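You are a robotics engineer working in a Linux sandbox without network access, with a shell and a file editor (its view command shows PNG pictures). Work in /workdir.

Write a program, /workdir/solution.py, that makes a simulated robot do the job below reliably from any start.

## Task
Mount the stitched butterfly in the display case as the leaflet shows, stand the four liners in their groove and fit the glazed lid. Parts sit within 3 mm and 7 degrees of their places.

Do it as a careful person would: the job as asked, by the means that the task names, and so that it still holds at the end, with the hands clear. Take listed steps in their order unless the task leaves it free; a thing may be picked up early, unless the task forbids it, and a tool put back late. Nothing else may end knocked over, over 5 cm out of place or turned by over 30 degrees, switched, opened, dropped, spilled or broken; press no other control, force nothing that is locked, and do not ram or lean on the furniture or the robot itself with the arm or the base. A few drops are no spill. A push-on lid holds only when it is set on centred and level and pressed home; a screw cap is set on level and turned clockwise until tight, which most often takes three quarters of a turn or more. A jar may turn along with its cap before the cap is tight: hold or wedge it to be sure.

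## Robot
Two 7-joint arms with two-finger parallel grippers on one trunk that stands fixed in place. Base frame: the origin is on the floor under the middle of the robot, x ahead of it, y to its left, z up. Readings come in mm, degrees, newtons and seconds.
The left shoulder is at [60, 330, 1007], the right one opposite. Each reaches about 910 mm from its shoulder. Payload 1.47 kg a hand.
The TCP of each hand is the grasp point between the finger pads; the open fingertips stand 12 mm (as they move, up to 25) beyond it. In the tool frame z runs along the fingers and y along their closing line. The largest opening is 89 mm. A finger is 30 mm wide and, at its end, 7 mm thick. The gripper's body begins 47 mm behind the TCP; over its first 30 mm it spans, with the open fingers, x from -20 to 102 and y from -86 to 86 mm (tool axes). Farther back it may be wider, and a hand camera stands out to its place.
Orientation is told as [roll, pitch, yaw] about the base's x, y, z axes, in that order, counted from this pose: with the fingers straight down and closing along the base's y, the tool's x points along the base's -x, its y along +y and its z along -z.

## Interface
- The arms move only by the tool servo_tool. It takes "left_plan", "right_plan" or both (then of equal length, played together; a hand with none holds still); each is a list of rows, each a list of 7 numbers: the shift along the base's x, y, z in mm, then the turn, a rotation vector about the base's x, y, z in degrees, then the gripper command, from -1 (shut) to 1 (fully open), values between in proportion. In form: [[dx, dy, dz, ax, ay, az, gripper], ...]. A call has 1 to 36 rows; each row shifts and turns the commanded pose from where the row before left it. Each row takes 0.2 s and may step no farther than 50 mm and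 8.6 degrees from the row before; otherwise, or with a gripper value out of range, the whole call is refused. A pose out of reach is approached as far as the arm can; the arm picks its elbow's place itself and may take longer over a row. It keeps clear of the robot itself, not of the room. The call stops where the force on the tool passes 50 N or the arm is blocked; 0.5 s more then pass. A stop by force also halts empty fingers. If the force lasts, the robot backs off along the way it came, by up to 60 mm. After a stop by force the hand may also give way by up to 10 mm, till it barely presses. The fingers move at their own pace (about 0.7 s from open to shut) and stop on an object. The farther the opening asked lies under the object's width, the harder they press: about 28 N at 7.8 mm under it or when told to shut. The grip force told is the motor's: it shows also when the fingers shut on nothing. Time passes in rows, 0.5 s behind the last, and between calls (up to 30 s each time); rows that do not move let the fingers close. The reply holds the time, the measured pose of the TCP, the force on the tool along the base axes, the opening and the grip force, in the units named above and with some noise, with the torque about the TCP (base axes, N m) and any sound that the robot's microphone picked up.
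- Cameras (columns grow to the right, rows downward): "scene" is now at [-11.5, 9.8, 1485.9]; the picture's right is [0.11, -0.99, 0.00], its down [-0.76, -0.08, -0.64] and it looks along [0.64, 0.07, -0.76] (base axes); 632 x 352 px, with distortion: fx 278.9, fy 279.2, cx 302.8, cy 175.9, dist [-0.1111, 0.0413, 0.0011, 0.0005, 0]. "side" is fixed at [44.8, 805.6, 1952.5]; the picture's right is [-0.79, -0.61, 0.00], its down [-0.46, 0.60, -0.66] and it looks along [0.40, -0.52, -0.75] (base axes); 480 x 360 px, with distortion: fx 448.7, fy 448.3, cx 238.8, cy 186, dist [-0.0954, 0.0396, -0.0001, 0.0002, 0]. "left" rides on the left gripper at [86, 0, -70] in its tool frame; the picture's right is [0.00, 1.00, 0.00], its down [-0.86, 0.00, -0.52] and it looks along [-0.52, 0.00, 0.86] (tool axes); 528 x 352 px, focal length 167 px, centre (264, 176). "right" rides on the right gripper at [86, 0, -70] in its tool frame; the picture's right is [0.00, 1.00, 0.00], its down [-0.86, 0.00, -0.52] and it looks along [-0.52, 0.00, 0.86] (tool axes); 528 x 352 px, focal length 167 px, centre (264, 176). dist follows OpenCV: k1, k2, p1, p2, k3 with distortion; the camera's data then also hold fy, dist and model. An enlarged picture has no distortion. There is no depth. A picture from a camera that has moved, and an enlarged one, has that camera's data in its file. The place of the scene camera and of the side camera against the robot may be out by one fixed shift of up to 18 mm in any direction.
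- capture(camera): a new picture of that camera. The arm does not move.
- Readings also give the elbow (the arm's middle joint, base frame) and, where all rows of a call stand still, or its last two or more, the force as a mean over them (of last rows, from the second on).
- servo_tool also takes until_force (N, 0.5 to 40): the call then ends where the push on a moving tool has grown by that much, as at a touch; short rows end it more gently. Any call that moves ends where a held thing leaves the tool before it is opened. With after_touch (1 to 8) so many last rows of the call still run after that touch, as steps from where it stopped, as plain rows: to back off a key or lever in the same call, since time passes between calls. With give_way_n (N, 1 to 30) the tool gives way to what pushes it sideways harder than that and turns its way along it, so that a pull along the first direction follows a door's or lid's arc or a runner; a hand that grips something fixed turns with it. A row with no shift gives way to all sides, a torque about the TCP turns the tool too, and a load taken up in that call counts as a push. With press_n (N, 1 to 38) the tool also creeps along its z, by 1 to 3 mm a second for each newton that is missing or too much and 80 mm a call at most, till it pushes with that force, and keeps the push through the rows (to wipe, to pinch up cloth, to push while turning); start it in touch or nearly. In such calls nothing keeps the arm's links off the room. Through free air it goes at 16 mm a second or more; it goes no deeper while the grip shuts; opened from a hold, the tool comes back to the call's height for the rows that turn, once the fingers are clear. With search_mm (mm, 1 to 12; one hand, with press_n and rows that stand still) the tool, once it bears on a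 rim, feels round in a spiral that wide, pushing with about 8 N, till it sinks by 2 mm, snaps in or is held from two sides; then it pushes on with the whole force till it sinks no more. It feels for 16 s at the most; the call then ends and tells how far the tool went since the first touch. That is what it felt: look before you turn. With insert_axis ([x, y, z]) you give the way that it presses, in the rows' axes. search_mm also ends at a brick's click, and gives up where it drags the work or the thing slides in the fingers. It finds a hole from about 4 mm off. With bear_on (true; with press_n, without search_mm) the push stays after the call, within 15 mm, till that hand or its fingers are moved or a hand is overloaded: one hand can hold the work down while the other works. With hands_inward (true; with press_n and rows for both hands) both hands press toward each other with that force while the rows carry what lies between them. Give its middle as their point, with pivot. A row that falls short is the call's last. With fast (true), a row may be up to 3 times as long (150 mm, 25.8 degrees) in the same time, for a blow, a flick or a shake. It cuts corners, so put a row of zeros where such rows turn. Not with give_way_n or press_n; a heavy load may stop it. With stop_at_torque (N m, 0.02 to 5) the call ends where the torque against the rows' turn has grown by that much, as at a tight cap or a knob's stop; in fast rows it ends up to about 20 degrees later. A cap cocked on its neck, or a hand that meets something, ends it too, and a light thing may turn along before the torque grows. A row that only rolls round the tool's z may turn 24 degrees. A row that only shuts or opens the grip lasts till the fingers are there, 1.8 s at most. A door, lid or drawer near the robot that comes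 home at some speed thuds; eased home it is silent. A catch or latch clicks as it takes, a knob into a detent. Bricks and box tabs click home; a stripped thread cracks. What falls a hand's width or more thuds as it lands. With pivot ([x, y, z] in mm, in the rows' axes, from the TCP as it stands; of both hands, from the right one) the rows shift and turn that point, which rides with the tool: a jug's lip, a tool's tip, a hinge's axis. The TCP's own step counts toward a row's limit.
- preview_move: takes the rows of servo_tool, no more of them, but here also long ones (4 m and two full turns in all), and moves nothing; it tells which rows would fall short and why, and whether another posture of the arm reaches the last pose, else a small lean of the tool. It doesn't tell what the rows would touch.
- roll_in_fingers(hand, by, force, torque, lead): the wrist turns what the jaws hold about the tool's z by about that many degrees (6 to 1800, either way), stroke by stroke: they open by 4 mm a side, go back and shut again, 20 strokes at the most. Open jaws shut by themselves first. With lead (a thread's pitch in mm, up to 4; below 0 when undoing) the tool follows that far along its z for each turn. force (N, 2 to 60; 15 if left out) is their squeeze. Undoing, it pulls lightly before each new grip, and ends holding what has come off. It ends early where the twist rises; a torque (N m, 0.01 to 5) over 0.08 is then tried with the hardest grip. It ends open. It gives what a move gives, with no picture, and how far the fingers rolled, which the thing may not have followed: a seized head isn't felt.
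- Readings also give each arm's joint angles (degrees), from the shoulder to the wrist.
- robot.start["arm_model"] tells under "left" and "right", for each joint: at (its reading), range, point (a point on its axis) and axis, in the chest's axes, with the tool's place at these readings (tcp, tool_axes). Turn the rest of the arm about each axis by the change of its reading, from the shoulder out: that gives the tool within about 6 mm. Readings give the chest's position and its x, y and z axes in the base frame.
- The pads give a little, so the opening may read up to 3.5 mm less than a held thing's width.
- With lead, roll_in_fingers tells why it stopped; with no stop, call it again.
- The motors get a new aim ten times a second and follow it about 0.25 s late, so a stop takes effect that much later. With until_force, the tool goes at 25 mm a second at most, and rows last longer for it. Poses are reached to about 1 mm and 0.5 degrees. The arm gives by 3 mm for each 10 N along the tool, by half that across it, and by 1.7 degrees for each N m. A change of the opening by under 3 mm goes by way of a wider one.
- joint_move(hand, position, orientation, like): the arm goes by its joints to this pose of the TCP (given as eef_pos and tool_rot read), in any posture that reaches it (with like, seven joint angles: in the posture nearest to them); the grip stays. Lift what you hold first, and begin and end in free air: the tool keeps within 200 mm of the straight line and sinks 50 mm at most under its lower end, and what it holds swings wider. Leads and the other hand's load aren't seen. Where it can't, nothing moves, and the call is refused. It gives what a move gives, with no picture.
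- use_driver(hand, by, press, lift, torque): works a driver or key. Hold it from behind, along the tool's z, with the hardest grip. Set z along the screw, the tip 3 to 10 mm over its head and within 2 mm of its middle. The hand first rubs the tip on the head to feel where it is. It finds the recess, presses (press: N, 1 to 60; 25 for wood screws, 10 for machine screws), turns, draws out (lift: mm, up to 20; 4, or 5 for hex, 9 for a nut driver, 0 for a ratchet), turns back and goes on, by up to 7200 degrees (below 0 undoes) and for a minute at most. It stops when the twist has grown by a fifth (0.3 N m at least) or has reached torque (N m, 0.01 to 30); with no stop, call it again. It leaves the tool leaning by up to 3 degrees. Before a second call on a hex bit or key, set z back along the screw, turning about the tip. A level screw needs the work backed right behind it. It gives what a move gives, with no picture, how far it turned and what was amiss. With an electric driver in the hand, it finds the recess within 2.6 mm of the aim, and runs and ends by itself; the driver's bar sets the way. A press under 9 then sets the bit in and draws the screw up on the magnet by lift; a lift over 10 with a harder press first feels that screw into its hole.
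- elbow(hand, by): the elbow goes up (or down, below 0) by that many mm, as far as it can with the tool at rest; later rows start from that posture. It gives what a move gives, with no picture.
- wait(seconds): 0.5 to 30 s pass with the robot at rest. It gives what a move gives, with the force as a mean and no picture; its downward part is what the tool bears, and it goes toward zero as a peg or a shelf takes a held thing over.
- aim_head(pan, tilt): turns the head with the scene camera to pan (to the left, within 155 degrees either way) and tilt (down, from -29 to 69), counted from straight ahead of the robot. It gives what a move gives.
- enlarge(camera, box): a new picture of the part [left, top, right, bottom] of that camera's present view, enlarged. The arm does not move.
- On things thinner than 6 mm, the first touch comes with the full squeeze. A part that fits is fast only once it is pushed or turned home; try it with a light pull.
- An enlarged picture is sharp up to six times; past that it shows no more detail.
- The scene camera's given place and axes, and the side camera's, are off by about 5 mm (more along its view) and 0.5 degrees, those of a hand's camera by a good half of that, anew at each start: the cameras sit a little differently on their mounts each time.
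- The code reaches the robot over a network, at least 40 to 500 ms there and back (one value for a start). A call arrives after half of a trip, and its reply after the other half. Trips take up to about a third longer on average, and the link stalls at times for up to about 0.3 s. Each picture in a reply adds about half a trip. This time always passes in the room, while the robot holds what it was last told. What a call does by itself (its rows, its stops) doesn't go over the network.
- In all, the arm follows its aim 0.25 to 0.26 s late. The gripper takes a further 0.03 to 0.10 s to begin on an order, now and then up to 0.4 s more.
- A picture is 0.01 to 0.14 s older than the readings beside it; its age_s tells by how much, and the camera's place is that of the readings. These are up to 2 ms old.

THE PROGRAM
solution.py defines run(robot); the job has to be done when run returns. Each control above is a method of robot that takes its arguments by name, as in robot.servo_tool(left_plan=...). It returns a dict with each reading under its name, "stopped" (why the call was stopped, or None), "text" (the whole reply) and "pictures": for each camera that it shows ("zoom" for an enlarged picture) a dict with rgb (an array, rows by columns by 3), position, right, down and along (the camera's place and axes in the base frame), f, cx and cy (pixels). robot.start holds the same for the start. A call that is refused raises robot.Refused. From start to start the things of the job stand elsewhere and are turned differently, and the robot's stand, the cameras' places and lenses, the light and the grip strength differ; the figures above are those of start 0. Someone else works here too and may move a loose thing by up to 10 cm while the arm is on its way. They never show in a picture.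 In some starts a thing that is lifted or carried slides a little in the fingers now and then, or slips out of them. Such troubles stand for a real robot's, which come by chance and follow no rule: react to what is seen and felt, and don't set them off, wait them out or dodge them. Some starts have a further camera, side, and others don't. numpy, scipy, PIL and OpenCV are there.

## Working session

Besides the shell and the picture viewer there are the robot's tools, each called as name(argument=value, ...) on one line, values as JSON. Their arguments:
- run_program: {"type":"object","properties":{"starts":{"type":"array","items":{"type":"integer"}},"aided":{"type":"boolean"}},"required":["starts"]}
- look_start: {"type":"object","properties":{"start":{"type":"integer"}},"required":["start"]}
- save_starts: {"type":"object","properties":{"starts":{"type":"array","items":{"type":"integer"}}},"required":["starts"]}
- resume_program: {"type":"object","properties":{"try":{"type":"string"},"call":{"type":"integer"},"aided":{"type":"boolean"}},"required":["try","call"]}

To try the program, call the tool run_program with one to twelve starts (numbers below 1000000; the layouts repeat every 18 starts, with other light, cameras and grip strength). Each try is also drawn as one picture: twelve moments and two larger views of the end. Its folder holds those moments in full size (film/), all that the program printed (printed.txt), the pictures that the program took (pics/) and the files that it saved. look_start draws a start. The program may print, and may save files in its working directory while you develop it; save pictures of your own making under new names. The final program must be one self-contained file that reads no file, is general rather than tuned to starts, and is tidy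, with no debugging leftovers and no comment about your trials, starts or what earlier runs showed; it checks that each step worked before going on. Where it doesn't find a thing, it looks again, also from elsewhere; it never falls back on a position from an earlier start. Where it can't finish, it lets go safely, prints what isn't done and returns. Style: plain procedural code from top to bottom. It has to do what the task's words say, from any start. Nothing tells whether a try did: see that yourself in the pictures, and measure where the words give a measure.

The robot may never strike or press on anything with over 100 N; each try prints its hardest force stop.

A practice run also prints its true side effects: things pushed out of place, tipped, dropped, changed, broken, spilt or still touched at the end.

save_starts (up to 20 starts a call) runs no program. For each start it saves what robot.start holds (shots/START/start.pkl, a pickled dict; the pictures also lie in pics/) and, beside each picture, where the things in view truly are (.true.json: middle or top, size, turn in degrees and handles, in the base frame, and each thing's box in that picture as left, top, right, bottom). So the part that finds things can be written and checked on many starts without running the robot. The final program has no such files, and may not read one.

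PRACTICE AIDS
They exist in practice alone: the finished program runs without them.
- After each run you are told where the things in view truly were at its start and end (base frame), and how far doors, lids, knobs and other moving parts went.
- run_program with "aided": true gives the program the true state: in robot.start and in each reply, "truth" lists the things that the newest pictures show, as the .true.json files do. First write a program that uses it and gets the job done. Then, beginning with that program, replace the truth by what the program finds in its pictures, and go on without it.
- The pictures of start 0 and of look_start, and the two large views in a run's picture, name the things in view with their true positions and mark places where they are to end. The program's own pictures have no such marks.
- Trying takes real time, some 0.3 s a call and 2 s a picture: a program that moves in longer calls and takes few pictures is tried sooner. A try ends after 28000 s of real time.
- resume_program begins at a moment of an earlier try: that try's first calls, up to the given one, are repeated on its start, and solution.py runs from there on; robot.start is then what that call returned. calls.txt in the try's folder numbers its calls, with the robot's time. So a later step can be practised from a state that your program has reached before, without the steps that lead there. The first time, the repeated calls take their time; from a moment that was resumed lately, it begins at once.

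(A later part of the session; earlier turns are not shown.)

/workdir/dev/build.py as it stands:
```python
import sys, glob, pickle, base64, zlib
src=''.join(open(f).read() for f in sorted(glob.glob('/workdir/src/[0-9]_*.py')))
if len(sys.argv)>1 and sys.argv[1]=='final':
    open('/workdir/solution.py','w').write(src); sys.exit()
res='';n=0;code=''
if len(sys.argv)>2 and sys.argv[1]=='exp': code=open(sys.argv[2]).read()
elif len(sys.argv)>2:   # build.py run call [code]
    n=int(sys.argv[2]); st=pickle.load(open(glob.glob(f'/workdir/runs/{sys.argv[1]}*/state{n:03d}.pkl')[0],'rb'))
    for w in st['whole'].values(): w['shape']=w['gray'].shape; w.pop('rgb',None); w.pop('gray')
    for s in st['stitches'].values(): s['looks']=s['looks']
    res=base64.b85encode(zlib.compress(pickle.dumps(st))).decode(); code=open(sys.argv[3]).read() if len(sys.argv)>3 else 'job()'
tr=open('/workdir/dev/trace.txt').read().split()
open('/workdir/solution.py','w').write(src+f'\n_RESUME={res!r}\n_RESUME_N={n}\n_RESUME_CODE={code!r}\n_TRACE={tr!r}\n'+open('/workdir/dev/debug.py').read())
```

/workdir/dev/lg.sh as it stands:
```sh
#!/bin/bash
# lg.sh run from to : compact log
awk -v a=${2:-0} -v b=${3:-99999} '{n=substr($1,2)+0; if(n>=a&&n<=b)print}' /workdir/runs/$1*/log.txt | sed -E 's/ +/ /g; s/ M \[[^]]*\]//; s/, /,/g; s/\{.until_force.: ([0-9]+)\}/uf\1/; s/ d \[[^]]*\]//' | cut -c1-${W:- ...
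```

run_program(starts=[535,536,537,538,539,540,541,542,543,544,545,546])

```text
start 535: the program ran to its end; ended at 1003 s after 575 calls; force stops 0; side effects: none; picture: runs/040_start535/film.png
truly, at the start (base frame, mm): display case middle [783.0, -65.0, 756.0], turned -90.0 degrees; hind wing middle [602.0, 104.0, 755.0], turned -80.0 degrees; fore wing middle [690.0, 135.0, 759.0], turned -80.0 degrees; hind wing middle [580.0, 234.0, 755.0], turned -80.0 degrees; fore wing middle [673.0, 236.0, 759.0], turned -80.0 degrees; butterfly body middle [576.0, 40.0, 757.0], turned 69.0 degrees; long liner middle [662.0, -85.0, 763.0], turned -90.0 degrees; long liner middle [626.0, -85.0, 763.0], turned -90.0 degrees; short liner middle [590.0, -85.0, 763.0], turned -90.0 degrees; short liner middle [554.0, -85.0, 763.0], turned -90.0 degrees; glazed lid middle [647.0, -336.0, 754.0], turned 77.0 degrees; liner block middle [608.0, -85.0, 747.0], turned -90.0 degrees; wing board middle [636.0, 177.0, 747.0], turned -80.0 degrees
truly, at the end (base frame, mm): display case middle [781.0, -65.0, 756.0], turned -90.0 degrees; hind wing middle [761.0, -41.0, 755.0], turned -90.0 degrees; fore wing middle [805.0, -29.0, 759.0], turned -90.0 degrees; hind wing middle [761.0, -90.0, 755.0], turned -91.0 degrees; fore wing middle [805.0, -102.0, 759.0], turned -90.0 degrees; butterfly body middle [778.0, -65.0, 763.0], turned -90.0 degrees; long liner middle [848.0, -65.0, 763.0], turned -90.0 degrees; long liner middle [714.0, -65.0, 763.0], turned -90.0 degrees; short liner middle [780.0, 17.0, 763.0], turned 0.0 degrees; short liner middle [781.0, -147.0, 763.0], turned 0.0 degrees; glazed lid middle [782.0, -65.0, 786.0], turned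 90.0 degrees
truly, parts that move: top drawer unit drawer slides from 0 (shut) to 455 (open) mm: 0 at the start, 0 to 0 on the way, 0 at the end

start 536: the program ran to its end; ended at 926 s after 508 calls; force stops 0; side effects: none; picture: runs/040_start536/film.png
truly, at the start (base frame, mm): display case middle [725.0, 82.0, 756.0], turned -90.0 degrees; hind wing middle [543.0, 243.0, 755.0], turned -91.0 degrees; fore wing middle [716.0, 261.0, 753.0], turned 0.0 degrees; hind wing middle [545.0, 375.0, 755.0], turned -91.0 degrees; fore wing middle [637.0, 360.0, 759.0], turned -91.0 degrees; butterfly body middle [547.0, 309.0, 763.0], turned -91.0 degrees; long liner middle [612.0, 65.0, 763.0], turned -90.0 degrees; long liner middle [576.0, 65.0, 763.0], turned -90.0 degrees; short liner middle [540.0, 65.0, 763.0], turned -90.0 degrees; short liner middle [504.0, 65.0, 763.0], turned -90.0 degrees; glazed lid middle [594.0, -196.0, 754.0], turned -102.0 degrees; liner block middle [558.0, 65.0, 747.0], turned -90.0 degrees; wing board middle [590.0, 309.0, 747.0], turned -91.0 degrees
truly, at the end (base frame, mm): display case middle [723.0, 82.0, 756.0], turned -90.0 degrees; hind wing middle [703.0, 106.0, 755.0], turned -90.0 degrees; fore wing middle [746.0, 119.0, 759.0], turned -90.0 degrees; hind wing middle [703.0, 57.0, 755.0], turned -90.0 degrees; fore wing middle [747.0, 46.0, 759.0], turned -90.0 degrees; butterfly body middle [720.0, 82.0, 763.0], turned -90.0 degrees; long liner middle [790.0, 82.0, 763.0], turned -90.0 degrees; long liner middle [656.0, 82.0, 763.0], turned -90.0 degrees; short liner middle [722.0, 164.0, 763.0], turned 0.0 degrees; short liner middle [723.0, 0.0, 763.0], turned 0.0 degrees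; glazed lid middle [723.0, 82.0, 786.0], turned -90.0 degrees; wing board middle [590.0, 305.0, 747.0], turned -90.0 degrees

start 537: the program ran to its end; ended at 1071 s after 622 calls; force stops 0; side effects: none; picture: runs/040_start537/film.png
truly, at the start (base frame, mm): display case middle [573.0, 121.0, 756.0], turned -88.0 degrees; hind wing middle [381.0, 274.0, 755.0], turned -88.0 degrees; fore wing middle [473.0, 292.0, 759.0], turned -88.0 degrees; hind wing middle [378.0, 406.0, 755.0], turned -88.0 degrees; fore wing middle [470.0, 394.0, 759.0], turned -88.0 degrees; butterfly body middle [568.0, 305.0, 757.0], turned 53.0 degrees; long liner middle [460.0, 113.0, 763.0], turned -90.0 degrees; long liner middle [424.0, 113.0, 763.0], turned -90.0 degrees; short liner middle [388.0, 113.0, 763.0], turned -90.0 degrees; short liner middle [352.0, 113.0, 763.0], turned -90.0 degrees; glazed lid middle [476.0, -174.0, 754.0], turned 88.0 degrees; wing board middle [426.0, 342.0, 747.0], turned -88.0 degrees; liner block middle [406.0, 113.0, 747.0], turned -90.0 degrees; embroidery hoop middle [654.0, 388.0, 744.0], turned -20.0 degrees; lint roller middle [610.0, 610.0, 766.0], turned -85.0 degrees; butterfly leaflet middle [780.0, 117.0, 873.0], turned -90.0 degrees
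truly, at the end (base frame, mm): display case middle [571.0, 120.0, 756.0], turned -87.0 degrees; hind wing middle [551.0, 143.0, 755.0], turned -87.0 degrees; fore wing middle [593.0, 157.0, 759.0], turned -88.0 degrees; hind wing middle [553.0, 94.0, 755.0], turned -87.0 degrees; fore wing middle [597.0, 84.0, 759.0], turned -86.0 degrees; butterfly body middle [569.0, 119.0, 763.0], turned -87.0 degrees; long liner middle [638.0, 123.0, 763.0], turned -87.0 degrees; long liner middle [505.0, 117.0, 763.0], turned -87.0 degrees; short liner middle [567.0, 202.0, 763.0], turned 3.0 degrees; short liner middle [575.0, 38.0, 763.0], turned 3.0 degrees; glazed lid middle [572.0, 121.0, 786.0], turned 93.0 degrees; wing board middle [426.0, 342.0, 747.0], turned -89.0 degrees; lint roller middle [610.0, 610.0, 766.0], turned -85.0 degrees; embroidery hoop middle [654.0, 388.0, 744.0], turned -20.0 degrees; liner block middle [402.0, 114.0, 747.0], turned -89.0 degrees; pattern sheet middle [640.0, -635.0, 740.0]

start 538: the program ran to its end; ended at 796 s after 472 calls; force stops 0; side effects: none; picture: runs/040_start538/film.png
truly, at the start (base frame, mm): display case middle [678.0, 19.0, 756.0], turned -91.0 degrees; hind wing middle [484.0, 209.0, 755.0], turned -92.0 degrees; fore wing middle [666.0, 169.0, 753.0], turned -27.0 degrees; hind wing middle [490.0, 341.0, 755.0], turned -92.0 degrees; fore wing middle [581.0, 322.0, 759.0], turned -92.0 degrees; butterfly body middle [490.0, 275.0, 763.0], turned -92.0 degrees; long liner middle [561.0, -49.0, 763.0], turned -93.0 degrees; long liner middle [525.0, -47.0, 763.0], turned -93.0 degrees; short liner middle [489.0, -44.0, 763.0], turned -93.0 degrees; short liner middle [453.0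, -42.0, 763.0], turned -93.0 degrees; glazed lid middle [559.0, -323.0, 754.0], turned -178.0 degrees; wing board middle [533.0, 273.0, 747.0], turned -92.0 degrees; liner block middle [507.0, -46.0, 747.0], turned -93.0 degrees; embroidery hoop middle [754.0, 288.0, 744.0], turned -20.0 degrees; lint roller middle [710.0, 510.0, 766.0], turned -85.0 degrees
truly, at the end (base frame, mm): display case middle [676.0, 18.0, 756.0], turned -91.0 degrees; hind wing middle [657.0, 43.0, 755.0], turned -91.0 degrees; fore wing middle [700.0, 54.0, 759.0], turned -91.0 degrees; hind wing middle [656.0, -6.0, 755.0], turned -91.0 degrees; fore wing middle [699.0, -19.0, 759.0], turned -91.0 degrees; butterfly body middle [673.0, 18.0, 763.0], turned -91.0 degrees; long liner middle [743.0, 17.0, 763.0], turned -91.0 degrees; long liner middle [609.0, 19.0, 763.0], turned -91.0 degrees; short liner middle [677.0, 100.0, 763.0], turned -1.0 degrees; short liner middle [674.0, -64.0, 763.0], turned -1.0 degrees; glazed lid middle [676.0, 19.0, 786.0], turned -91.0 degrees; wing board middle [533.0, 272.0, 747.0], turned -92.0 degrees; lint roller middle [710.0, 510.0, 766.0], turned -85.0 degrees

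start 539: the program ran to its end; ended at 1520 s after 1095 calls; force stops 0; side effects: none; picture: runs/040_start539/film.png
truly, at the start (base frame, mm): display case middle [580.0, 3.0, 756.0], turned -92.0 degrees; hind wing middle [392.0, 189.0, 755.0], turned -86.0 degrees; fore wing middle [483.0, 210.0, 759.0], turned -86.0 degrees; hind wing middle [383.0, 321.0, 755.0], turned -86.0 degrees; fore wing middle [476.0, 312.0, 759.0], turned -86.0 degrees; butterfly body middle [567.0, 249.0, 757.0], turned -130.0 degrees; long liner middle [466.0, 19.0, 763.0], turned -88.0 degrees; long liner middle [430.0, 18.0, 763.0], turned -88.0 degrees; short liner middle [394.0, 17.0, 763.0], turned -88.0 degrees; short liner middle [358.0, 16.0, 763.0], turned -88.0 degrees; glazed lid middle [440.0, -256.0, 754.0], turned 51.0 degrees; wing board middle [434.0, 258.0, 747.0], turned -86.0 degrees; liner block middle [412.0, 18.0, 747.0], turned -88.0 degrees; embroidery hoop middle [654.0, 288.0, 744.0], turned -20.0 degrees; lint roller middle [610.0, 510.0, 766.0], turned -85.0 degrees
truly, at the end (base frame, mm): display case middle [578.0, 2.0, 756.0], turned -92.0 degrees; hind wing middle [559.0, 28.0, 755.0], turned -92.0 degrees; fore wing middle [603.0, 38.0, 759.0], turned -92.0 degrees; hind wing middle [557.0, -21.0, 755.0], turned -92.0 degrees; fore wing middle [600.0, -35.0, 759.0], turned -92.0 degrees; butterfly body middle [575.0, 3.0, 763.0], turned -91.0 degrees; long liner middle [644.0, 0.0, 763.0], turned -92.0 degrees; long liner middle [511.0, 5.0, 763.0], turned -92.0 degrees; short liner middle [580.0, 84.0, 763.0], turned -2.0 degrees; short liner middle [574.0, -79.0, 763.0], turned -2.0 degrees; glazed lid middle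 [578.0, 3.0, 786.0], turned 88.0 degrees; wing board middle [434.0, 258.0, 747.0], turned -86.0 degrees; lint roller middle [610.0, 510.0, 766.0], turned -85.0 degrees; embroidery hoop middle [654.0, 288.0, 744.0], turned -20.0 degrees; sponge middle [700.0, 460.0, 756.0]
May sit askew: right fore wing
May sit askew: right fore wing

start 540: the program ran to its end; ended at 1044 s after 592 calls; force stops 0; side effects: none; picture: runs/040_start540/film.png
truly, at the start (base frame, mm): display case middle [782.0, 17.0, 756.0], turned -92.0 degrees; hind wing middle [571.0, 218.0, 755.0], turned -106.0 degrees; fore wing middle [664.0, 208.0, 759.0], turned -106.0 degrees; hind wing middle [607.0, 346.0, 755.0], turned -106.0 degrees; fore wing middle [692.0, 306.0, 759.0], turned -106.0 degrees; butterfly body middle [751.0, 273.0, 745.0], turned 165.0 degrees; long liner middle [663.0, 25.0, 763.0], turned -90.0 degrees; long liner middle [627.0, 25.0, 763.0], turned -90.0 degrees; short liner middle [591.0, 24.0, 763.0], turned -90.0 degrees; short liner middle [555.0, 24.0, 763.0], turned -90.0 degrees; glazed lid middle [633.0, -229.0, 754.0], turned -155.0 degrees; liner block middle [609.0, 25.0, 747.0], turned -90.0 degrees; wing board middle [634.0, 269.0, 747.0], turned -106.0 degrees
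truly, at the end (base frame, mm): display case middle [781.0, 15.0, 756.0], turned -91.0 degrees; hind wing middle [762.0, 41.0, 755.0], turned -91.0 degrees; fore wing middle [806.0, 51.0, 759.0], turned -91.0 degrees; hind wing middle [761.0, -8.0, 755.0], turned -92.0 degrees; fore wing middle [804.0, -22.0, 759.0], turned -92.0 degrees; butterfly body middle [779.0, 16.0, 763.0], turned -91.0 degrees; long liner middle [848.0, 14.0, 763.0], turned -91.0 degrees; long liner middle [714.0, 17.0, 763.0], turned -91.0 degrees; short liner middle [783.0, 97.0, 763.0], turned -1.0 degrees; short liner middle [779.0, -66.0, 763.0], turned -1.0 degrees; glazed lid middle [782.0, 16.0, 786.0], turned -91.0 degrees; wing board middle [634.0, 269.0, 747.0], turned -106.0 degrees
truly, parts that move: top drawer unit drawer slides from 0 (shut) to 455 (open) mm: 0 at the start, 0 to 0 on the way, 0 at the end

start 541: the program ran to its end; ended at 673 s after 475 calls; force stops 0; side effects: none; picture: runs/040_start541/film.png
truly, at the start (base frame, mm): display case middle [737.0, -51.0, 756.0], turned -89.0 degrees; hind wing middle [540.0, 151.0, 755.0], turned -94.0 degrees; fore wing middle [633.0, 160.0, 759.0], turned -94.0 degrees; hind wing middle [548.0, 283.0, 755.0], turned -94.0 degrees; fore wing middle [639.0, 262.0, 759.0], turned -94.0 degrees; butterfly body middle [547.0, 217.0, 763.0], turned -94.0 degrees; long liner middle [613.0, -69.0, 763.0], turned -90.0 degrees; long liner middle [577.0, -69.0, 763.0], turned -90.0 degrees; short liner middle [541.0, -69.0, 763.0], turned -90.0 degrees; short liner middle [505.0, -69.0, 763.0], turned -90.0 degrees; glazed lid middle [617.0, -308.0, 754.0], turned 100.0 degrees; wing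 board middle [590.0, 214.0, 747.0], turned -94.0 degrees; liner block middle [559.0, -69.0, 747.0], turned -90.0 degrees
truly, at the end (base frame, mm): display case middle [735.0, -53.0, 756.0], turned -89.0 degrees; hind wing middle [715.0, -29.0, 755.0], turned -89.0 degrees; fore wing middle [758.0, -16.0, 759.0], turned -89.0 degrees; hind wing middle [716.0, -78.0, 755.0], turned -89.0 degrees; fore wing middle [759.0, -89.0, 759.0], turned -89.0 degrees; butterfly body middle [732.0, -53.0, 763.0], turned -89.0 degrees; long liner middle [802.0, -52.0, 763.0], turned -89.0 degrees; long liner middle [668.0, -54.0, 763.0], turned -89.0 degrees; short liner middle [733.0, 29.0, 763.0], turned 1.0 degrees; short liner middle [736.0, -135.0, 763.0], turned 1.0 degrees; glazed lid middle [735.0, -52.0, 786.0], turned 91.0 degrees; wing board middle [590.0, 214.0, 747.0], turned -94.0 degrees

start 542: the program ran to its end; ended at 830 s after 511 calls; force stops 1, the hardest at 50 N; side effects: none; picture: runs/040_start542/film.png
truly, at the start (base frame, mm): display case middle [676.0, -83.0, 756.0], turned -91.0 degrees; hind wing middle [662.0, 185.0, 750.0], turned 25.0 degrees; fore wing middle [563.0, 115.0, 759.0], turned -92.0 degrees; hind wing middle [475.0, 235.0, 755.0], turned -92.0 degrees; fore wing middle [566.0, 217.0, 759.0], turned -92.0 degrees; butterfly body middle [657.0, 99.0, 757.0], turned 146.0 degrees; long liner middle [562.0, -85.0, 763.0], turned -90.0 degrees; long liner middle [526.0, -85.0, 763.0], turned -90.0 degrees; short liner middle [490.0, -85.0, 763.0], turned -90.0 degrees; short liner middle [454.0, -85.0, 763.0], turned -90.0 degrees; glazed lid middle [576.0, -390.0, 754.0], turned -93.0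 degrees; wing board middle [519.0, 167.0, 747.0], turned -92.0 degrees; liner block middle [508.0, -85.0, 747.0], turned -90.0 degrees
truly, at the end (base frame, mm): display case middle [675.0, -87.0, 756.0], turned -92.0 degrees; hind wing middle [656.0, -62.0, 755.0], turned -91.0 degrees; fore wing middle [700.0, -51.0, 759.0], turned -92.0 degrees; hind wing middle [655.0, -111.0, 755.0], turned -92.0 degrees; fore wing middle [698.0, -124.0, 759.0], turned -91.0 degrees; butterfly body middle [672.0, -87.0, 763.0], turned -92.0 degrees; long liner middle [742.0, -89.0, 763.0], turned -92.0 degrees; long liner middle [609.0, -85.0, 763.0], turned -92.0 degrees; short liner middle [678.0, -5.0, 763.0], turned -2.0 degrees; short liner middle [673.0, -169.0, 763.0], turned -2.0 degrees; glazed lid middle [676.0, -86.0, 786.0], turned -92.0 degrees; wing board middle [519.0, 168.0, 747.0], turned -92.0 degrees; lint roller middle [710.0, 410.0, 766.0], turned -85.0 degrees

start 543: the program ran to its end; ended at 723 s after 480 calls; force stops 0; side effects: none; picture: runs/040_start543/film.png
truly, at the start (base frame, mm): display case middle [731.0, -27.0, 756.0], turned -90.0 degrees; hind wing middle [538.0, 122.0, 755.0], turned -83.0 degrees; fore wing middle [628.0, 148.0, 759.0], turned -83.0 degrees; hind wing middle [523.0, 254.0, 755.0], turned -83.0 degrees; fore wing middle [616.0, 249.0, 759.0], turned -83.0 degrees; butterfly body middle [534.0, 188.0, 763.0], turned -83.0 degrees; long liner middle [608.0, -50.0, 763.0], turned -97.0 degrees; long liner middle [572.0, -46.0, 763.0], turned -97.0 degrees; short liner middle [536.0, -41.0, 763.0], turned -97.0 degrees; short liner middle [501.0, -36.0, 763.0], turned -97.0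 degrees; glazed lid middle [599.0, -339.0, 754.0], turned -109.0 degrees; liner block middle [554.0, -43.0, 747.0], turned -97.0 degrees; wing board middle [576.0, 193.0, 747.0], turned -83.0 degrees
truly, at the end (base frame, mm): display case middle [730.0, -28.0, 756.0], turned -90.0 degrees; hind wing middle [710.0, -4.0, 755.0], turned -90.0 degrees; fore wing middle [753.0, 8.0, 759.0], turned -90.0 degrees; hind wing middle [710.0, -53.0, 755.0], turned -91.0 degrees; fore wing middle [753.0, -65.0, 759.0], turned -91.0 degrees; butterfly body middle [727.0, -29.0, 763.0], turned -90.0 degrees; long liner middle [797.0, -29.0, 763.0], turned -90.0 degrees; long liner middle [663.0, -28.0, 763.0], turned -90.0 degrees; short liner middle [730.0, 53.0, 763.0], turned 0.0 degrees; short liner middle [729.0, -110.0, 763.0], turned -1.0 degrees; glazed lid middle [730.0, -28.0, 786.0], turned -90.0 degrees; wing board middle [576.0, 193.0, 747.0], turned -83.0 degrees

start 544: the program ran to its end; ended at 692 s after 472 calls; force stops 0; side effects: none; picture: runs/040_start544/film.png
truly, at the start (base frame, mm): display case middle [672.0, -53.0, 756.0], turned -88.0 degrees; hind wing middle [491.0, 133.0, 755.0], turned -95.0 degrees; fore wing middle [656.0, 137.0, 753.0], turned 168.0 degrees; hind wing middle [503.0, 265.0, 755.0], turned -95.0 degrees; fore wing middle [593.0, 242.0, 759.0], turned -95.0 degrees; butterfly body middle [500.0, 199.0, 763.0], turned -95.0 degrees; long liner middle [562.0, -35.0, 763.0], turned -90.0 degrees; long liner middle [526.0, -35.0, 763.0], turned -90.0 degrees; short liner middle [490.0, -35.0, 763.0], turned -90.0 degrees; short liner middle [454.0, -35.0, 763.0], turned -90.0 degrees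; glazed lid middle [562.0, -374.0, 754.0], turned -97.0 degrees; wing board middle [543.0, 195.0, 747.0], turned -95.0 degrees; liner block middle [508.0, -35.0, 747.0], turned -90.0 degrees; embroidery hoop middle [754.0, 238.0, 744.0], turned -20.0 degrees
truly, at the end (base frame, mm): display case middle [671.0, -62.0, 756.0], turned -88.0 degrees; hind wing middle [651.0, -38.0, 755.0], turned -88.0 degrees; fore wing middle [693.0, -25.0, 759.0], turned -88.0 degrees; hind wing middle [652.0, -87.0, 755.0], turned -88.0 degrees; fore wing middle [696.0, -98.0, 759.0], turned -88.0 degrees; butterfly body middle [668.0, -62.0, 763.0], turned -88.0 degrees; long liner middle [738.0, -60.0, 763.0], turned -88.0 degrees; long liner middle [605.0, -64.0, 763.0], turned -88.0 degrees; short liner middle [669.0, 19.0, 763.0], turned 2.0 degrees; short liner middle [674.0, -144.0, 763.0], turned 2.0 degrees; glazed lid middle [673.0, -62.0, 786.0], turned -88.0 degrees; wing board middle [543.0, 195.0, 747.0], turned -95.0 degrees; lint roller middle [710.0, 460.0, 766.0], turned -85.0 degrees

start 545: the program ran to its end; ended at 1363 s after 939 calls; force stops 0; side effects: none; picture: runs/040_start545/film.png
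truly, at the start (base frame, mm): display case middle [623.0, -95.0, 756.0], turned -90.0 degrees; hind wing middle [416.0, 78.0, 755.0], turned -88.0 degrees; fore wing middle [507.0, 96.0, 759.0], turned -88.0 degrees; hind wing middle [412.0, 210.0, 755.0], turned -88.0 degrees; fore wing middle [504.0, 198.0, 759.0], turned -88.0 degrees; butterfly body middle [417.0, 144.0, 763.0], turned -88.0 degrees; long liner middle [511.0, -79.0, 763.0], turned -92.0 degrees; long liner middle [475.0, -78.0, 763.0], turned -92.0 degrees; short liner middle [439.0, -77.0, 763.0], turned -92.0 degrees; short liner middle [403.0, -76.0, 763.0], turned -92.0 degrees; glazed lid middle [476.0, -320.0, 754.0], turned -17.0 degrees; wing board middle [460.0, 145.0, 747.0], turned -88.0 degrees; liner block middle [457.0, -78.0, 747.0], turned -92.0 degrees; embroidery hoop middle [704.0, 188.0, 744.0], turned -20.0 degrees; lint roller middle [660.0, 410.0, 766.0], turned -85.0 degrees
truly, at the end (base frame, mm): display case middle [621.0, -105.0, 756.0], turned -89.0 degrees; hind wing middle [601.0, -80.0, 755.0], turned -89.0 degrees; fore wing middle [645.0, -68.0, 759.0], turned -89.0 degrees; hind wing middle [602.0, -129.0, 755.0], turned -90.0 degrees; fore wing middle [645.0, -141.0, 759.0], turned -89.0 degrees; butterfly body middle [619.0, -105.0, 763.0], turned -89.0 degrees; long liner middle [688.0, -104.0, 763.0], turned -89.0 degrees; long liner middle [555.0, -105.0, 763.0], turned -89.0 degrees; short liner middle [620.0, -23.0, 763.0], turned 1.0 degrees; short liner middle [623.0, -186.0, 763.0], turned 1.0 degrees; glazed lid middle [623.0, -104.0, 786.0], turned -89.0 degrees; lint roller middle [660.0, 410.0, 766.0], turned -85.0 degrees; wing board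 middle [459.0, 148.0, 747.0], turned -89.0 degrees
May sit askew: left hind wing

start 546: the program ran to its end; ended at 705 s after 486 calls; force stops 0; side effects: none; picture: runs/040_start546/film.png
truly, at the start (base frame, mm): display case middle [637.0, 65.0, 756.0], turned -90.0 degrees; hind wing middle [432.0, 220.0, 755.0], turned -86.0 degrees; fore wing middle [614.0, 254.0, 753.0], turned 91.0 degrees; hind wing middle [422.0, 351.0, 755.0], turned -86.0 degrees; fore wing middle [514.0, 344.0, 759.0], turned -86.0 degrees; butterfly body middle [430.0, 286.0, 763.0], turned -86.0 degrees; long liner middle [527.0, 39.0, 763.0], turned -90.0 degrees; long liner middle [491.0, 39.0, 763.0], turned -90.0 degrees; short liner middle [455.0, 39.0, 763.0], turned -90.0 degrees; short liner middle [419.0, 39.0, 763.0], turned -90.0 degrees; glazed lid middle [490.0, -260.0, 754.0], turned -41.0 degrees; liner block middle [473.0, 39.0, 747.0], turned -90.0 degrees; wing board middle [473.0, 289.0, 747.0], turned -86.0 degrees; butterfly leaflet middle [830.0, 65.0, 873.0], turned -90.0 degrees
truly, at the end (base frame, mm): display case middle [638.0, 63.0, 756.0], turned -90.0 degrees; hind wing middle [618.0, 88.0, 755.0], turned -90.0 degrees; fore wing middle [661.0, 100.0, 759.0], turned -90.0 degrees; hind wing middle [618.0, 39.0, 755.0], turned -90.0 degrees; fore wing middle [661.0, 26.0, 759.0], turned -90.0 degrees; butterfly body middle [634.0, 63.0, 763.0], turned -90.0 degrees; long liner middle [704.0, 63.0, 763.0], turned -90.0 degrees; long liner middle [571.0, 63.0, 763.0], turned -90.0 degrees; short liner middle [638.0, 145.0, 763.0], turned 0.0 degrees; short liner middle [637.0, -19.0, 763.0], turned 0.0 degrees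; glazed lid middle [639.0, 64.0, 786.0], turned -90.0 degrees; wing board middle [472.0, 289.0, 747.0], turned -85.0 degrees; lint roller middle [660.0, 560.0, 766.0], turned -85.0 degrees
truly, parts that move: teal iron dial turns from 0 (shut) to 270 (open) degrees: 0 at the start, 0 to 0 on the way, 0 at the end
```

```bash
cd /workdir/runs; ls 040_start539 | head; ls 040_start539/pics | wc -l; ls 040_start539/pics | head -8; head -c 1500 040_start539/calls.txt; cat ../dev/ev.sh; ls ../dev
```

```text
calls.txt
film
film.png
pics
printed.txt
solution.py
774
000_left.json
000_left.png
000_right.json
000_right.png
000_scene.json
000_scene.png
000_side.json
000_side.png
1 1.3 s aim_head
2 1.3 s capture
3 4.8 s joint_move
4 7.9 s joint_move
5 8.0 s enlarge
6 10.2 s servo_tool
7 10.2 s enlarge
8 12.8 s servo_tool
9 15.9 s servo_tool
10 17.1 s servo_tool
11 19.7 s servo_tool
12 19.7 s enlarge
13 22.5 s servo_tool
14 22.6 s enlarge
15 25.2 s servo_tool
16 25.2 s enlarge
17 28.0 s servo_tool
18 28.1 s enlarge
19 31.5 s servo_tool
20 31.6 s enlarge
21 36.7 s servo_tool
22 36.8 s enlarge
23 39.3 s servo_tool
24 39.4 s enlarge
25 42.5 s servo_tool
26 42.6 s enlarge
27 43.8 s servo_tool
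28 45.6 s servo_tool
29 46.6 s servo_tool
30 48.1 s servo_tool
31 55.9 s servo_tool
32 58.5 s servo_tool
33 59.8 s servo_tool
34 61.0 s servo_tool
35 61.1 s enlarge
36 64.4 s servo_tool
37 64.5 s enlarge
38 65.7 s servo_tool
39 67.3 s servo_tool
40 68.8 s servo_tool
41 76.6 s servo_tool
42 80.2 s servo_tool
43 81.5 s servo_tool
44 82.7 s servo_tool
45 82.8 s enlarge
46 85.2 s servo_tool
47 85.3 s enlarge
48 86.5 s servo_tool
49 88.3 s servo_tool
50 89.3 s servo_tool
51 90.7 s servo_tool
52 93.4 s servo_tool
53 94.8 s servo_tool
54 96.1 s servo_tool
55 96.2 s enlarge
56 97.5 s servo_tool
57 99.3 s joint_move
58 102.6 s servo_tool
59 103.9 s elbow
60 104.0 s enlarge
61 106.8 s servo_tool
62 106.8 s enlarge
63 109.7 s servo_tool
64 109.7 s enlarge
65 112.9 s servo_tool
66 113.1 s enlarge
67 114.8 s servo_tool
68 117.1 s joint_move
69 117.2 s enlarge
70 119.9 s servo_tool
71 120.0 s enlarge
72 121.9 s servo_tool
73 121.9 s enlarge
74 124.4 s servo_tool
75 124.4 s enlarge
#!/bin/bash
for d in /workdir/runs/$1*; do echo -n "$(basename $d): "; grep -E "> (set_down|hand_over|sweep_clear|take_out|goes_home|plan_pick|press_home .* 30)|< (take_hold False|insert False|insert_liner False|press_home False|hand_over None)|the held|out of reach|blocked" $d/log.txt | sed -E 's/^\[([0-9]+)\] +\..*the held.*/\1 SLIP/; s/^\[([0-9]+)\] +\..*out of reach.*/\1 REACH/; s/^\[([0-9]+)\] +\..*blocked.*/\1 BLOCKED/; s/^\[([0-9]+)\] +[<>] /\1 /; s/ \(.*//; s/ (left|right) *$//; s/ left 30//; s/ +$//; s/left /L/; s/right /R/; s/ wing//; s/ liner//' | tr '\n' ';'; echo; done
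E0.pkl
E1.pkl
E2.pkl
E3.pkl
__pycache__
base.py
bodycases.pkl
build.py
cal006.npy
debug.py
dropper.py
drops.py
e1.py
e10.py
e11.py
e12.py
e13.py
e14.py
e2.py
e3.py
e4.py
e5.py
e6.py
e7.py
e8.py
e9.py
ed.py
edge_strength.txt
ev.sh
g1.py
gauges.pkl
layouts.pkl
lg.sh
lib.py
lo.sh
lq.sh
ls.sh
lt.sh
mont.py
mount006.npy
o0.txt
o1.txt
p1.py
p2.py
p3.py
p4.py
p5.py
p6.py
p7.py
p8.py
r1.py
t1.py
t10.py
t11.py
t12.py
t13.py
t14.py
t2.py
t20.py
t21.py
t22.py
t3.py
t30.py
t31.py
t32.py
t33.py
t4.py
t5.py
t6.py
t7.py
t8.py
t9.py
tools.py
trace.txt
v1.py
v10.py
v11.py
v12.py
v13.py
v14.py
v15.py
v16.py
v17.py
v18.py
v19.py
v2.py
v20.py
v21.py
v3.py
v4.py
v5.py
v6.py
v7.py
v8.py
v9.py
wings.pkl
```

View /workdir/runs/040_start539/film.png

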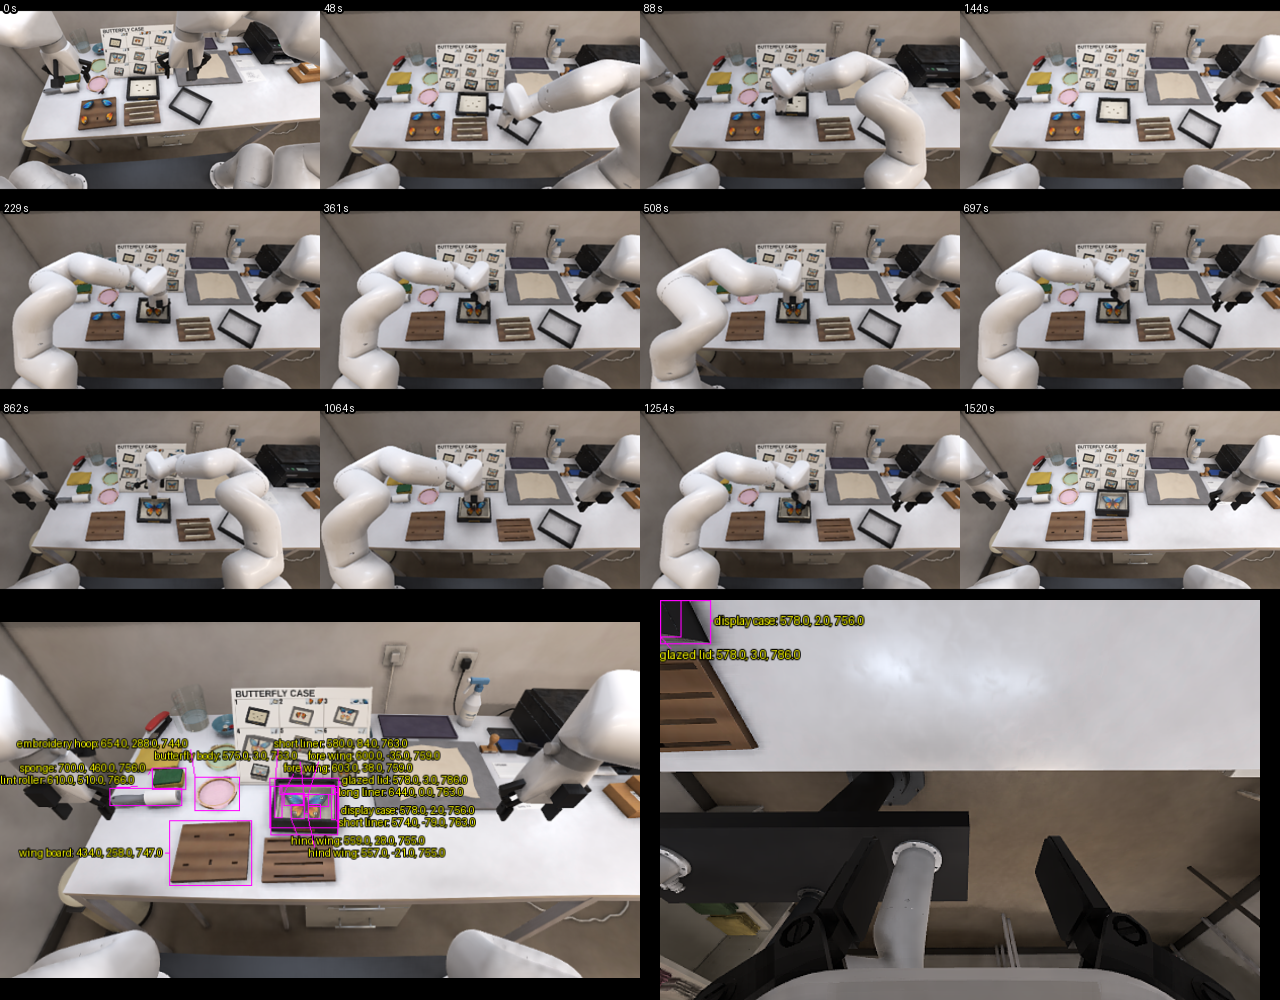

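```bash
cd /workdir/dev; cat trace.txt; cat debug.py; cat lq.sh; python3 build.py
```

```text
make_room find_parts find_large slide take_hold calibrate calibrate_head mount find_part identify_body identify_wing recognise_wing find_loose_liner find_loose_lid plan_pick hand_over pick_up set_down hover gauge insert press_home is_seated put_back push feel measure_table
insert_liner
sweep_clear
look_over
take_out
goes_home
regrip
 lift_out


# ======== debug add-on (not part of the final program)
import pickle as _pk, time as _tm, traceback as _tb
np.set_printoptions(precision=2, suppress=True, linewidth=200)
_D = {"n": 0, "k": 0, "depth": 0}
_log = open("log.txt", "w")
def LOG(*a): print(f"[{_D['n']}]" + " " * _D["depth"], *a, file=_log, flush=True)
def SH(T): return "None" if T is None else f"({T[0,3]:.1f},{T[1,3]:.1f},{T[2,3]:.1f}|{heading(T):.1f},{lean(T):.1f})"
def _fmt(v):
    if isinstance(v, np.ndarray) and v.shape == (4, 4): return SH(v)
    if isinstance(v, (tuple, list)): return "[" + ",".join(_fmt(x) for x in v[:3]) + "]"
    if isinstance(v, dict): return "pic"
    if isinstance(v, np.ndarray) and v.size > 6: return "arr"
    if isinstance(v, (float, np.floating)): return f"{v:.2f}"
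    return str(v)[:60]
_order = order
def order(control, **a):
    try: r = _order(control, **a)
    except STATE["robot"].Refused as e: LOG("  REFUSED", control, a.get("hand"), np.round(a.get("position", 0)), np.round(a.get("orientation", 0)), str(e)[:200]); raise
    _D["n"] += 1
    if r.get("time_s", 0) > _D.get("cap", 1e9): raise RuntimeError("time cap")
    if control == "servo_tool":
        h = "left" if "left_plan" in a else "right"; rows = np.array(a[h + "_plan"])
        extra = [l for l in r["text"].split("\n") if any(w in l.lower() for w in ("sound", "click", "thud", "short", "search", "felt", "stop", "slid", "left the"))]
        LOG("  .", h[0], len(rows), rows[:, :3].sum(0).round(1), f"g{(rows[-1,6]+1)*44.5:.0f}", {k: v for k, v in a.items() if "plan" not in k} or "", SH(hand_pose(h)), "F", r[h + "_wrist_force"], "M", r[h + "_moment"], "w", r[h + "_width"], r[h + "_gripper_force"], "J", [int(j) for j in r[h + "_joint angles"]], *[e.replace("the force on the tool changed by as much as was asked; the commanded pose now lies on the row's line, as far along as the tool got", "TOUCH")[:260] for e in extra])
    elif control not in ("enlarge",): LOG("  .", control, r.get("stopped") or "", STATE["read"].get(a.get("hand", "") + "_joint angles", ""), SH(hand_pose(a["hand"])) if "hand" in a else "", "t", STATE["read"]["time_s"])
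    if "truth" in r and control == "enlarge":
        ch = []
        for t in r["truth"]:
            if "centre" in t and "yaw" in t:
                key = (t["name"], tuple(t["centre"]), t["yaw"], t["tilt"])
                if key not in _D.setdefault("seen", set()): _D["seen"].add(key); ch.append(f"{t['name']}{[int(x) for x in t['centre']]}y{t['yaw']:.0f}t{t['tilt']}")
        if ch: LOG("  T", *ch)
    return r
_look = look
def look(camera, points):
    p = _look(camera, points); p["n"] = _D["n"]; p["camera"] = camera
    _pk.dump({k: v for k, v in p.items() if k not in ("rgb", "gray")}, open(f"look{_D['n']:03d}.pkl", "wb")); return p
def _overlay(tag, shape, pose, pics):
    ims = []
    for p in pics[:2]:
        im = np.ascontiguousarray(p["rgb"].astype(np.uint8)[:, :, ::-1])
        for ss, col in ((p["blockers"], (255, 0, 255)), ([carry(pose, s) for s in shape], (0, 255, 0))):
            for s in ss: cv2.polylines(im, [(np.clip(hull(p, s)[1], -3000, 3000) * 16).astype(np.int32)], True, col, 1, cv2.LINE_AA, 4)
        ims.append(im)
    _D["k"] += 1
    cv2.imwrite(f"ov{_D['n']:03d}_{_D['k']:03d}_{tag}.jpg", np.hstack([np.pad(i, ((0, max(j.shape[0] for j in ims) - i.shape[0]), (0, 0), (0, 0))) for i in ims]), [cv2.IMWRITE_JPEG_QUALITY, 88])
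_fit = fit
def fit(outs, pose, pics, spread, reach):
    out = _fit(outs, pose, pics, spread, reach); shape = [s for o in outs for s in o[0]]
    tag = next((n.replace(" ", "") for n, t in THINGS.items() if t["shape"] is outs[0][0]), "")
    if tag:
        LOG("  fit", tag, [p.get("n") for p in pics], SH(out[0]), "d", offset(pose, out[0]), f"share {out[1]:.2f}")
        if reach > 1 and (out[1] > 0.5 or reach < 10): _overlay(tag, shape, out[0], pics)
    return out
def _trace(name):
    f = globals()[name]
    def g(*a, **k):
        LOG(">", name, *[_fmt(x) for x in a]); _D["depth"] += 1
        if name in _CHECK: _pk.dump({k2: v for k2, v in STATE.items() if k2 not in ("robot", "read", "survey")}, open(f"state{_D['n']:03d}.pkl", "wb"))
        try: r = f(*a, **k)
        finally: _D["depth"] -= 1
        if r is not None or name in ("hover", "gauge", "follow_wing", "surface", "read_wing"): LOG("<", name, _fmt(r), offset(np.eye(4), r) if name in ("hover", "gauge") and r is not None else offset(STATE["at"]["case"] @ THINGS[a[0]]["seat"], STATE["at"][a[0]]) if name == "is_seated" else "")
        if name == "sight_in": LOG(STATE["mount"][a[0]], SH(STATE["at"][a[1]]))
        return r
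    globals()[name] = g
_CHECK = ("look_over", "mount", "put_back", "make_room", "pick_up", "find_part", "find_loose_liner", "find_loose_lid")
for _n in _TRACE:
    if _n in globals(): _trace(_n)
def job():
    for group in (BUTTERFLY, LINERS):
        for name in group:
            if name not in STATE["mounted"]: mount(name)
        if group is LINERS or LINERS[0] not in STATE["mounted"]: look_over()
    mount("lid")
    put_back()
_run = run
def run(robot):
    t0 = _tm.time()
    try:
        if _RESUME:
            import base64, zlib
            STATE.update(_pk.loads(zlib.decompress(base64.b85decode(_RESUME))), robot=robot, read=dict(robot.start))
            for c, w in STATE["whole"].items(): w["gray"] = np.zeros(w.pop("shape"))
            _D["n"] = _RESUME_N
            order("servo_tool", left_plan=[[0] * 6 + [float(np.clip(STATE["width"]["left"] / 44.5 - 1, -1, 1))]])
            exec(_RESUME_CODE, globals())
        elif _RESUME_CODE: begin(robot); exec(_RESUME_CODE, globals())
        else: _run(robot)
    except Exception:
        LOG(_tb.format_exc()); print(_tb.format_exc()[-300:])
    print("calls", _D["n"], "real", int(_tm.time() - t0), "sim", STATE["read"].get("time_s"), "mounted", len(STATE["mounted"]))
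#!/bin/bash
W=${W:-230} /workdir/dev/lg.sh $1 $2 $3 | sed -E 's/ J \[[^]]*\]//; s/stopped in row [0-9]+ \((left|right) hand\): //' | grep -v "fit .*share 0.[0-4]"
```

run_program(starts=[539,545,542])

```text
start 539: the program ran to its end; ended at 655 s after 476 calls; force stops 0; side effects: none; picture: runs/041_start539/film.png
truly, at the start (base frame, mm): display case middle [580.0, 3.0, 756.0], turned -92.0 degrees; hind wing middle [392.0, 189.0, 755.0], turned -86.0 degrees; fore wing middle [483.0, 210.0, 759.0], turned -86.0 degrees; hind wing middle [383.0, 321.0, 755.0], turned -86.0 degrees; fore wing middle [476.0, 312.0, 759.0], turned -86.0 degrees; butterfly body middle [567.0, 249.0, 757.0], turned -130.0 degrees; long liner middle [466.0, 19.0, 763.0], turned -88.0 degrees; long liner middle [430.0, 18.0, 763.0], turned -88.0 degrees; short liner middle [394.0, 17.0, 763.0], turned -88.0 degrees; short liner middle [358.0, 16.0, 763.0], turned -88.0 degrees; glazed lid middle [440.0, -256.0, 754.0], turned 51.0 degrees; wing board middle [434.0, 258.0, 747.0], turned -86.0 degrees; liner block middle [412.0, 18.0, 747.0], turned -88.0 degrees; embroidery hoop middle [654.0, 288.0, 744.0], turned -20.0 degrees; lint roller middle [610.0, 510.0, 766.0], turned -85.0 degrees
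truly, at the end (base frame, mm): display case middle [578.0, -9.0, 756.0], turned -93.0 degrees; hind wing middle [560.0, 17.0, 755.0], turned -94.0 degrees; fore wing middle [604.0, 26.0, 759.0], turned -94.0 degrees; hind wing middle [557.0, -32.0, 755.0], turned -93.0 degrees; fore wing middle [599.0, -47.0, 759.0], turned -93.0 degrees; butterfly body middle [575.0, -9.0, 763.0], turned -93.0 degrees; long liner middle [645.0, -13.0, 763.0], turned -93.0 degrees; long liner middle [512.0, -6.0, 763.0], turned -93.0 degrees; short liner middle [583.0, 72.0, 763.0], turned -3.0 degrees; short liner middle [574.0, -91.0, 763.0], turned -3.0 degrees; glazed lid middle [579.0, -9.0, 786.0], turned 87.0 degrees; wing board middle [434.0, 258.0, 747.0], turned -86.0 degrees; lint roller middle [610.0, 510.0, 766.0], turned -85.0 degrees; embroidery hoop middle [654.0, 288.0, 744.0], turned -20.0 degrees; sponge middle [700.0, 460.0, 756.0]
calls 476 real 902 sim 654.6 mounted 10

start 545: the program ran to its end; ended at 661 s after 471 calls; force stops 0; side effects: none; picture: runs/041_start545/film.png
truly, at the start (base frame, mm): display case middle [623.0, -95.0, 756.0], turned -90.0 degrees; hind wing middle [416.0, 78.0, 755.0], turned -88.0 degrees; fore wing middle [507.0, 96.0, 759.0], turned -88.0 degrees; hind wing middle [412.0, 210.0, 755.0], turned -88.0 degrees; fore wing middle [504.0, 198.0, 759.0], turned -88.0 degrees; butterfly body middle [417.0, 144.0, 763.0], turned -88.0 degrees; long liner middle [511.0, -79.0, 763.0], turned -92.0 degrees; long liner middle [475.0, -78.0, 763.0], turned -92.0 degrees; short liner middle [439.0, -77.0, 763.0], turned -92.0 degrees; short liner middle [403.0, -76.0, 763.0], turned -92.0 degrees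; glazed lid middle [476.0, -320.0, 754.0], turned -17.0 degrees; wing board middle [460.0, 145.0, 747.0], turned -88.0 degrees; liner block middle [457.0, -78.0, 747.0], turned -92.0 degrees; embroidery hoop middle [704.0, 188.0, 744.0], turned -20.0 degrees; lint roller middle [660.0, 410.0, 766.0], turned -85.0 degrees
truly, at the end (base frame, mm): display case middle [621.0, -107.0, 756.0], turned -90.0 degrees; hind wing middle [601.0, -82.0, 755.0], turned -90.0 degrees; fore wing middle [644.0, -70.0, 759.0], turned -90.0 degrees; hind wing middle [600.0, -131.0, 755.0], turned -90.0 degrees; fore wing middle [644.0, -143.0, 759.0], turned -90.0 degrees; butterfly body middle [618.0, -107.0, 763.0], turned -90.0 degrees; long liner middle [688.0, -107.0, 763.0], turned -90.0 degrees; long liner middle [554.0, -106.0, 763.0], turned -90.0 degrees; short liner middle [621.0, -25.0, 763.0], turned 0.0 degrees; short liner middle [620.0, -188.0, 763.0], turned 0.0 degrees; glazed lid middle [622.0, -107.0, 786.0], turned -90.0 degrees; lint roller middle [660.0, 410.0, 766.0], turned -85.0 degrees; wing board middle [460.0, 146.0, 747.0], turned -88.0 degrees
calls 471 real 933 sim 661.4 mounted 10

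start 542: the program ran to its end; ended at 2755 s after 1623 calls; force stops 0; side effects: none; picture: runs/041_start542/film.png
truly, at the start (base frame, mm): display case middle [676.0, -83.0, 756.0], turned -91.0 degrees; hind wing middle [662.0, 185.0, 750.0], turned 25.0 degrees; fore wing middle [563.0, 115.0, 759.0], turned -92.0 degrees; hind wing middle [475.0, 235.0, 755.0], turned -92.0 degrees; fore wing middle [566.0, 217.0, 759.0], turned -92.0 degrees; butterfly body middle [657.0, 99.0, 757.0], turned 146.0 degrees; long liner middle [562.0, -85.0, 763.0], turned -90.0 degrees; long liner middle [526.0, -85.0, 763.0], turned -90.0 degrees; short liner middle [490.0, -85.0, 763.0], turned -90.0 degrees; short liner middle [454.0, -85.0, 763.0], turned -90.0 degrees; glazed lid middle [576.0, -390.0, 754.0], turned -93.0 degrees; wing board middle [519.0, 167.0, 747.0], turned -92.0 degrees; liner block middle [508.0, -85.0, 747.0], turned -90.0 degrees
truly, at the end (base frame, mm): display case middle [676.0, -84.0, 756.0], turned -91.0 degrees; hind wing middle [657.0, -59.0, 755.0], turned -91.0 degrees; fore wing middle [701.0, -48.0, 759.0], turned -92.0 degrees; hind wing middle [656.0, -108.0, 755.0], turned -91.0 degrees; fore wing middle [699.0, -121.0, 759.0], turned -91.0 degrees; butterfly body middle [673.0, -84.0, 763.0], turned -90.0 degrees; long liner middle [743.0, -85.0, 763.0], turned -91.0 degrees; long liner middle [610.0, -82.0, 763.0], turned -91.0 degrees; short liner middle [679.0, -2.0, 763.0], turned -1.0 degrees; short liner middle [675.0, -166.0, 763.0], turned -1.0 degrees; glazed lid middle [678.0, -83.0, 786.0], turned -91.0 degrees; wing board middle [520.0, 168.0, 747.0], turned -91.0 degrees; lint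 roller middle [710.0, 410.0, 766.0], turned -85.0 degrees
May sit askew: left hind wing
May sit askew: left hind wing
calls 1623 real 3357 sim 2754.7 mounted 10
```

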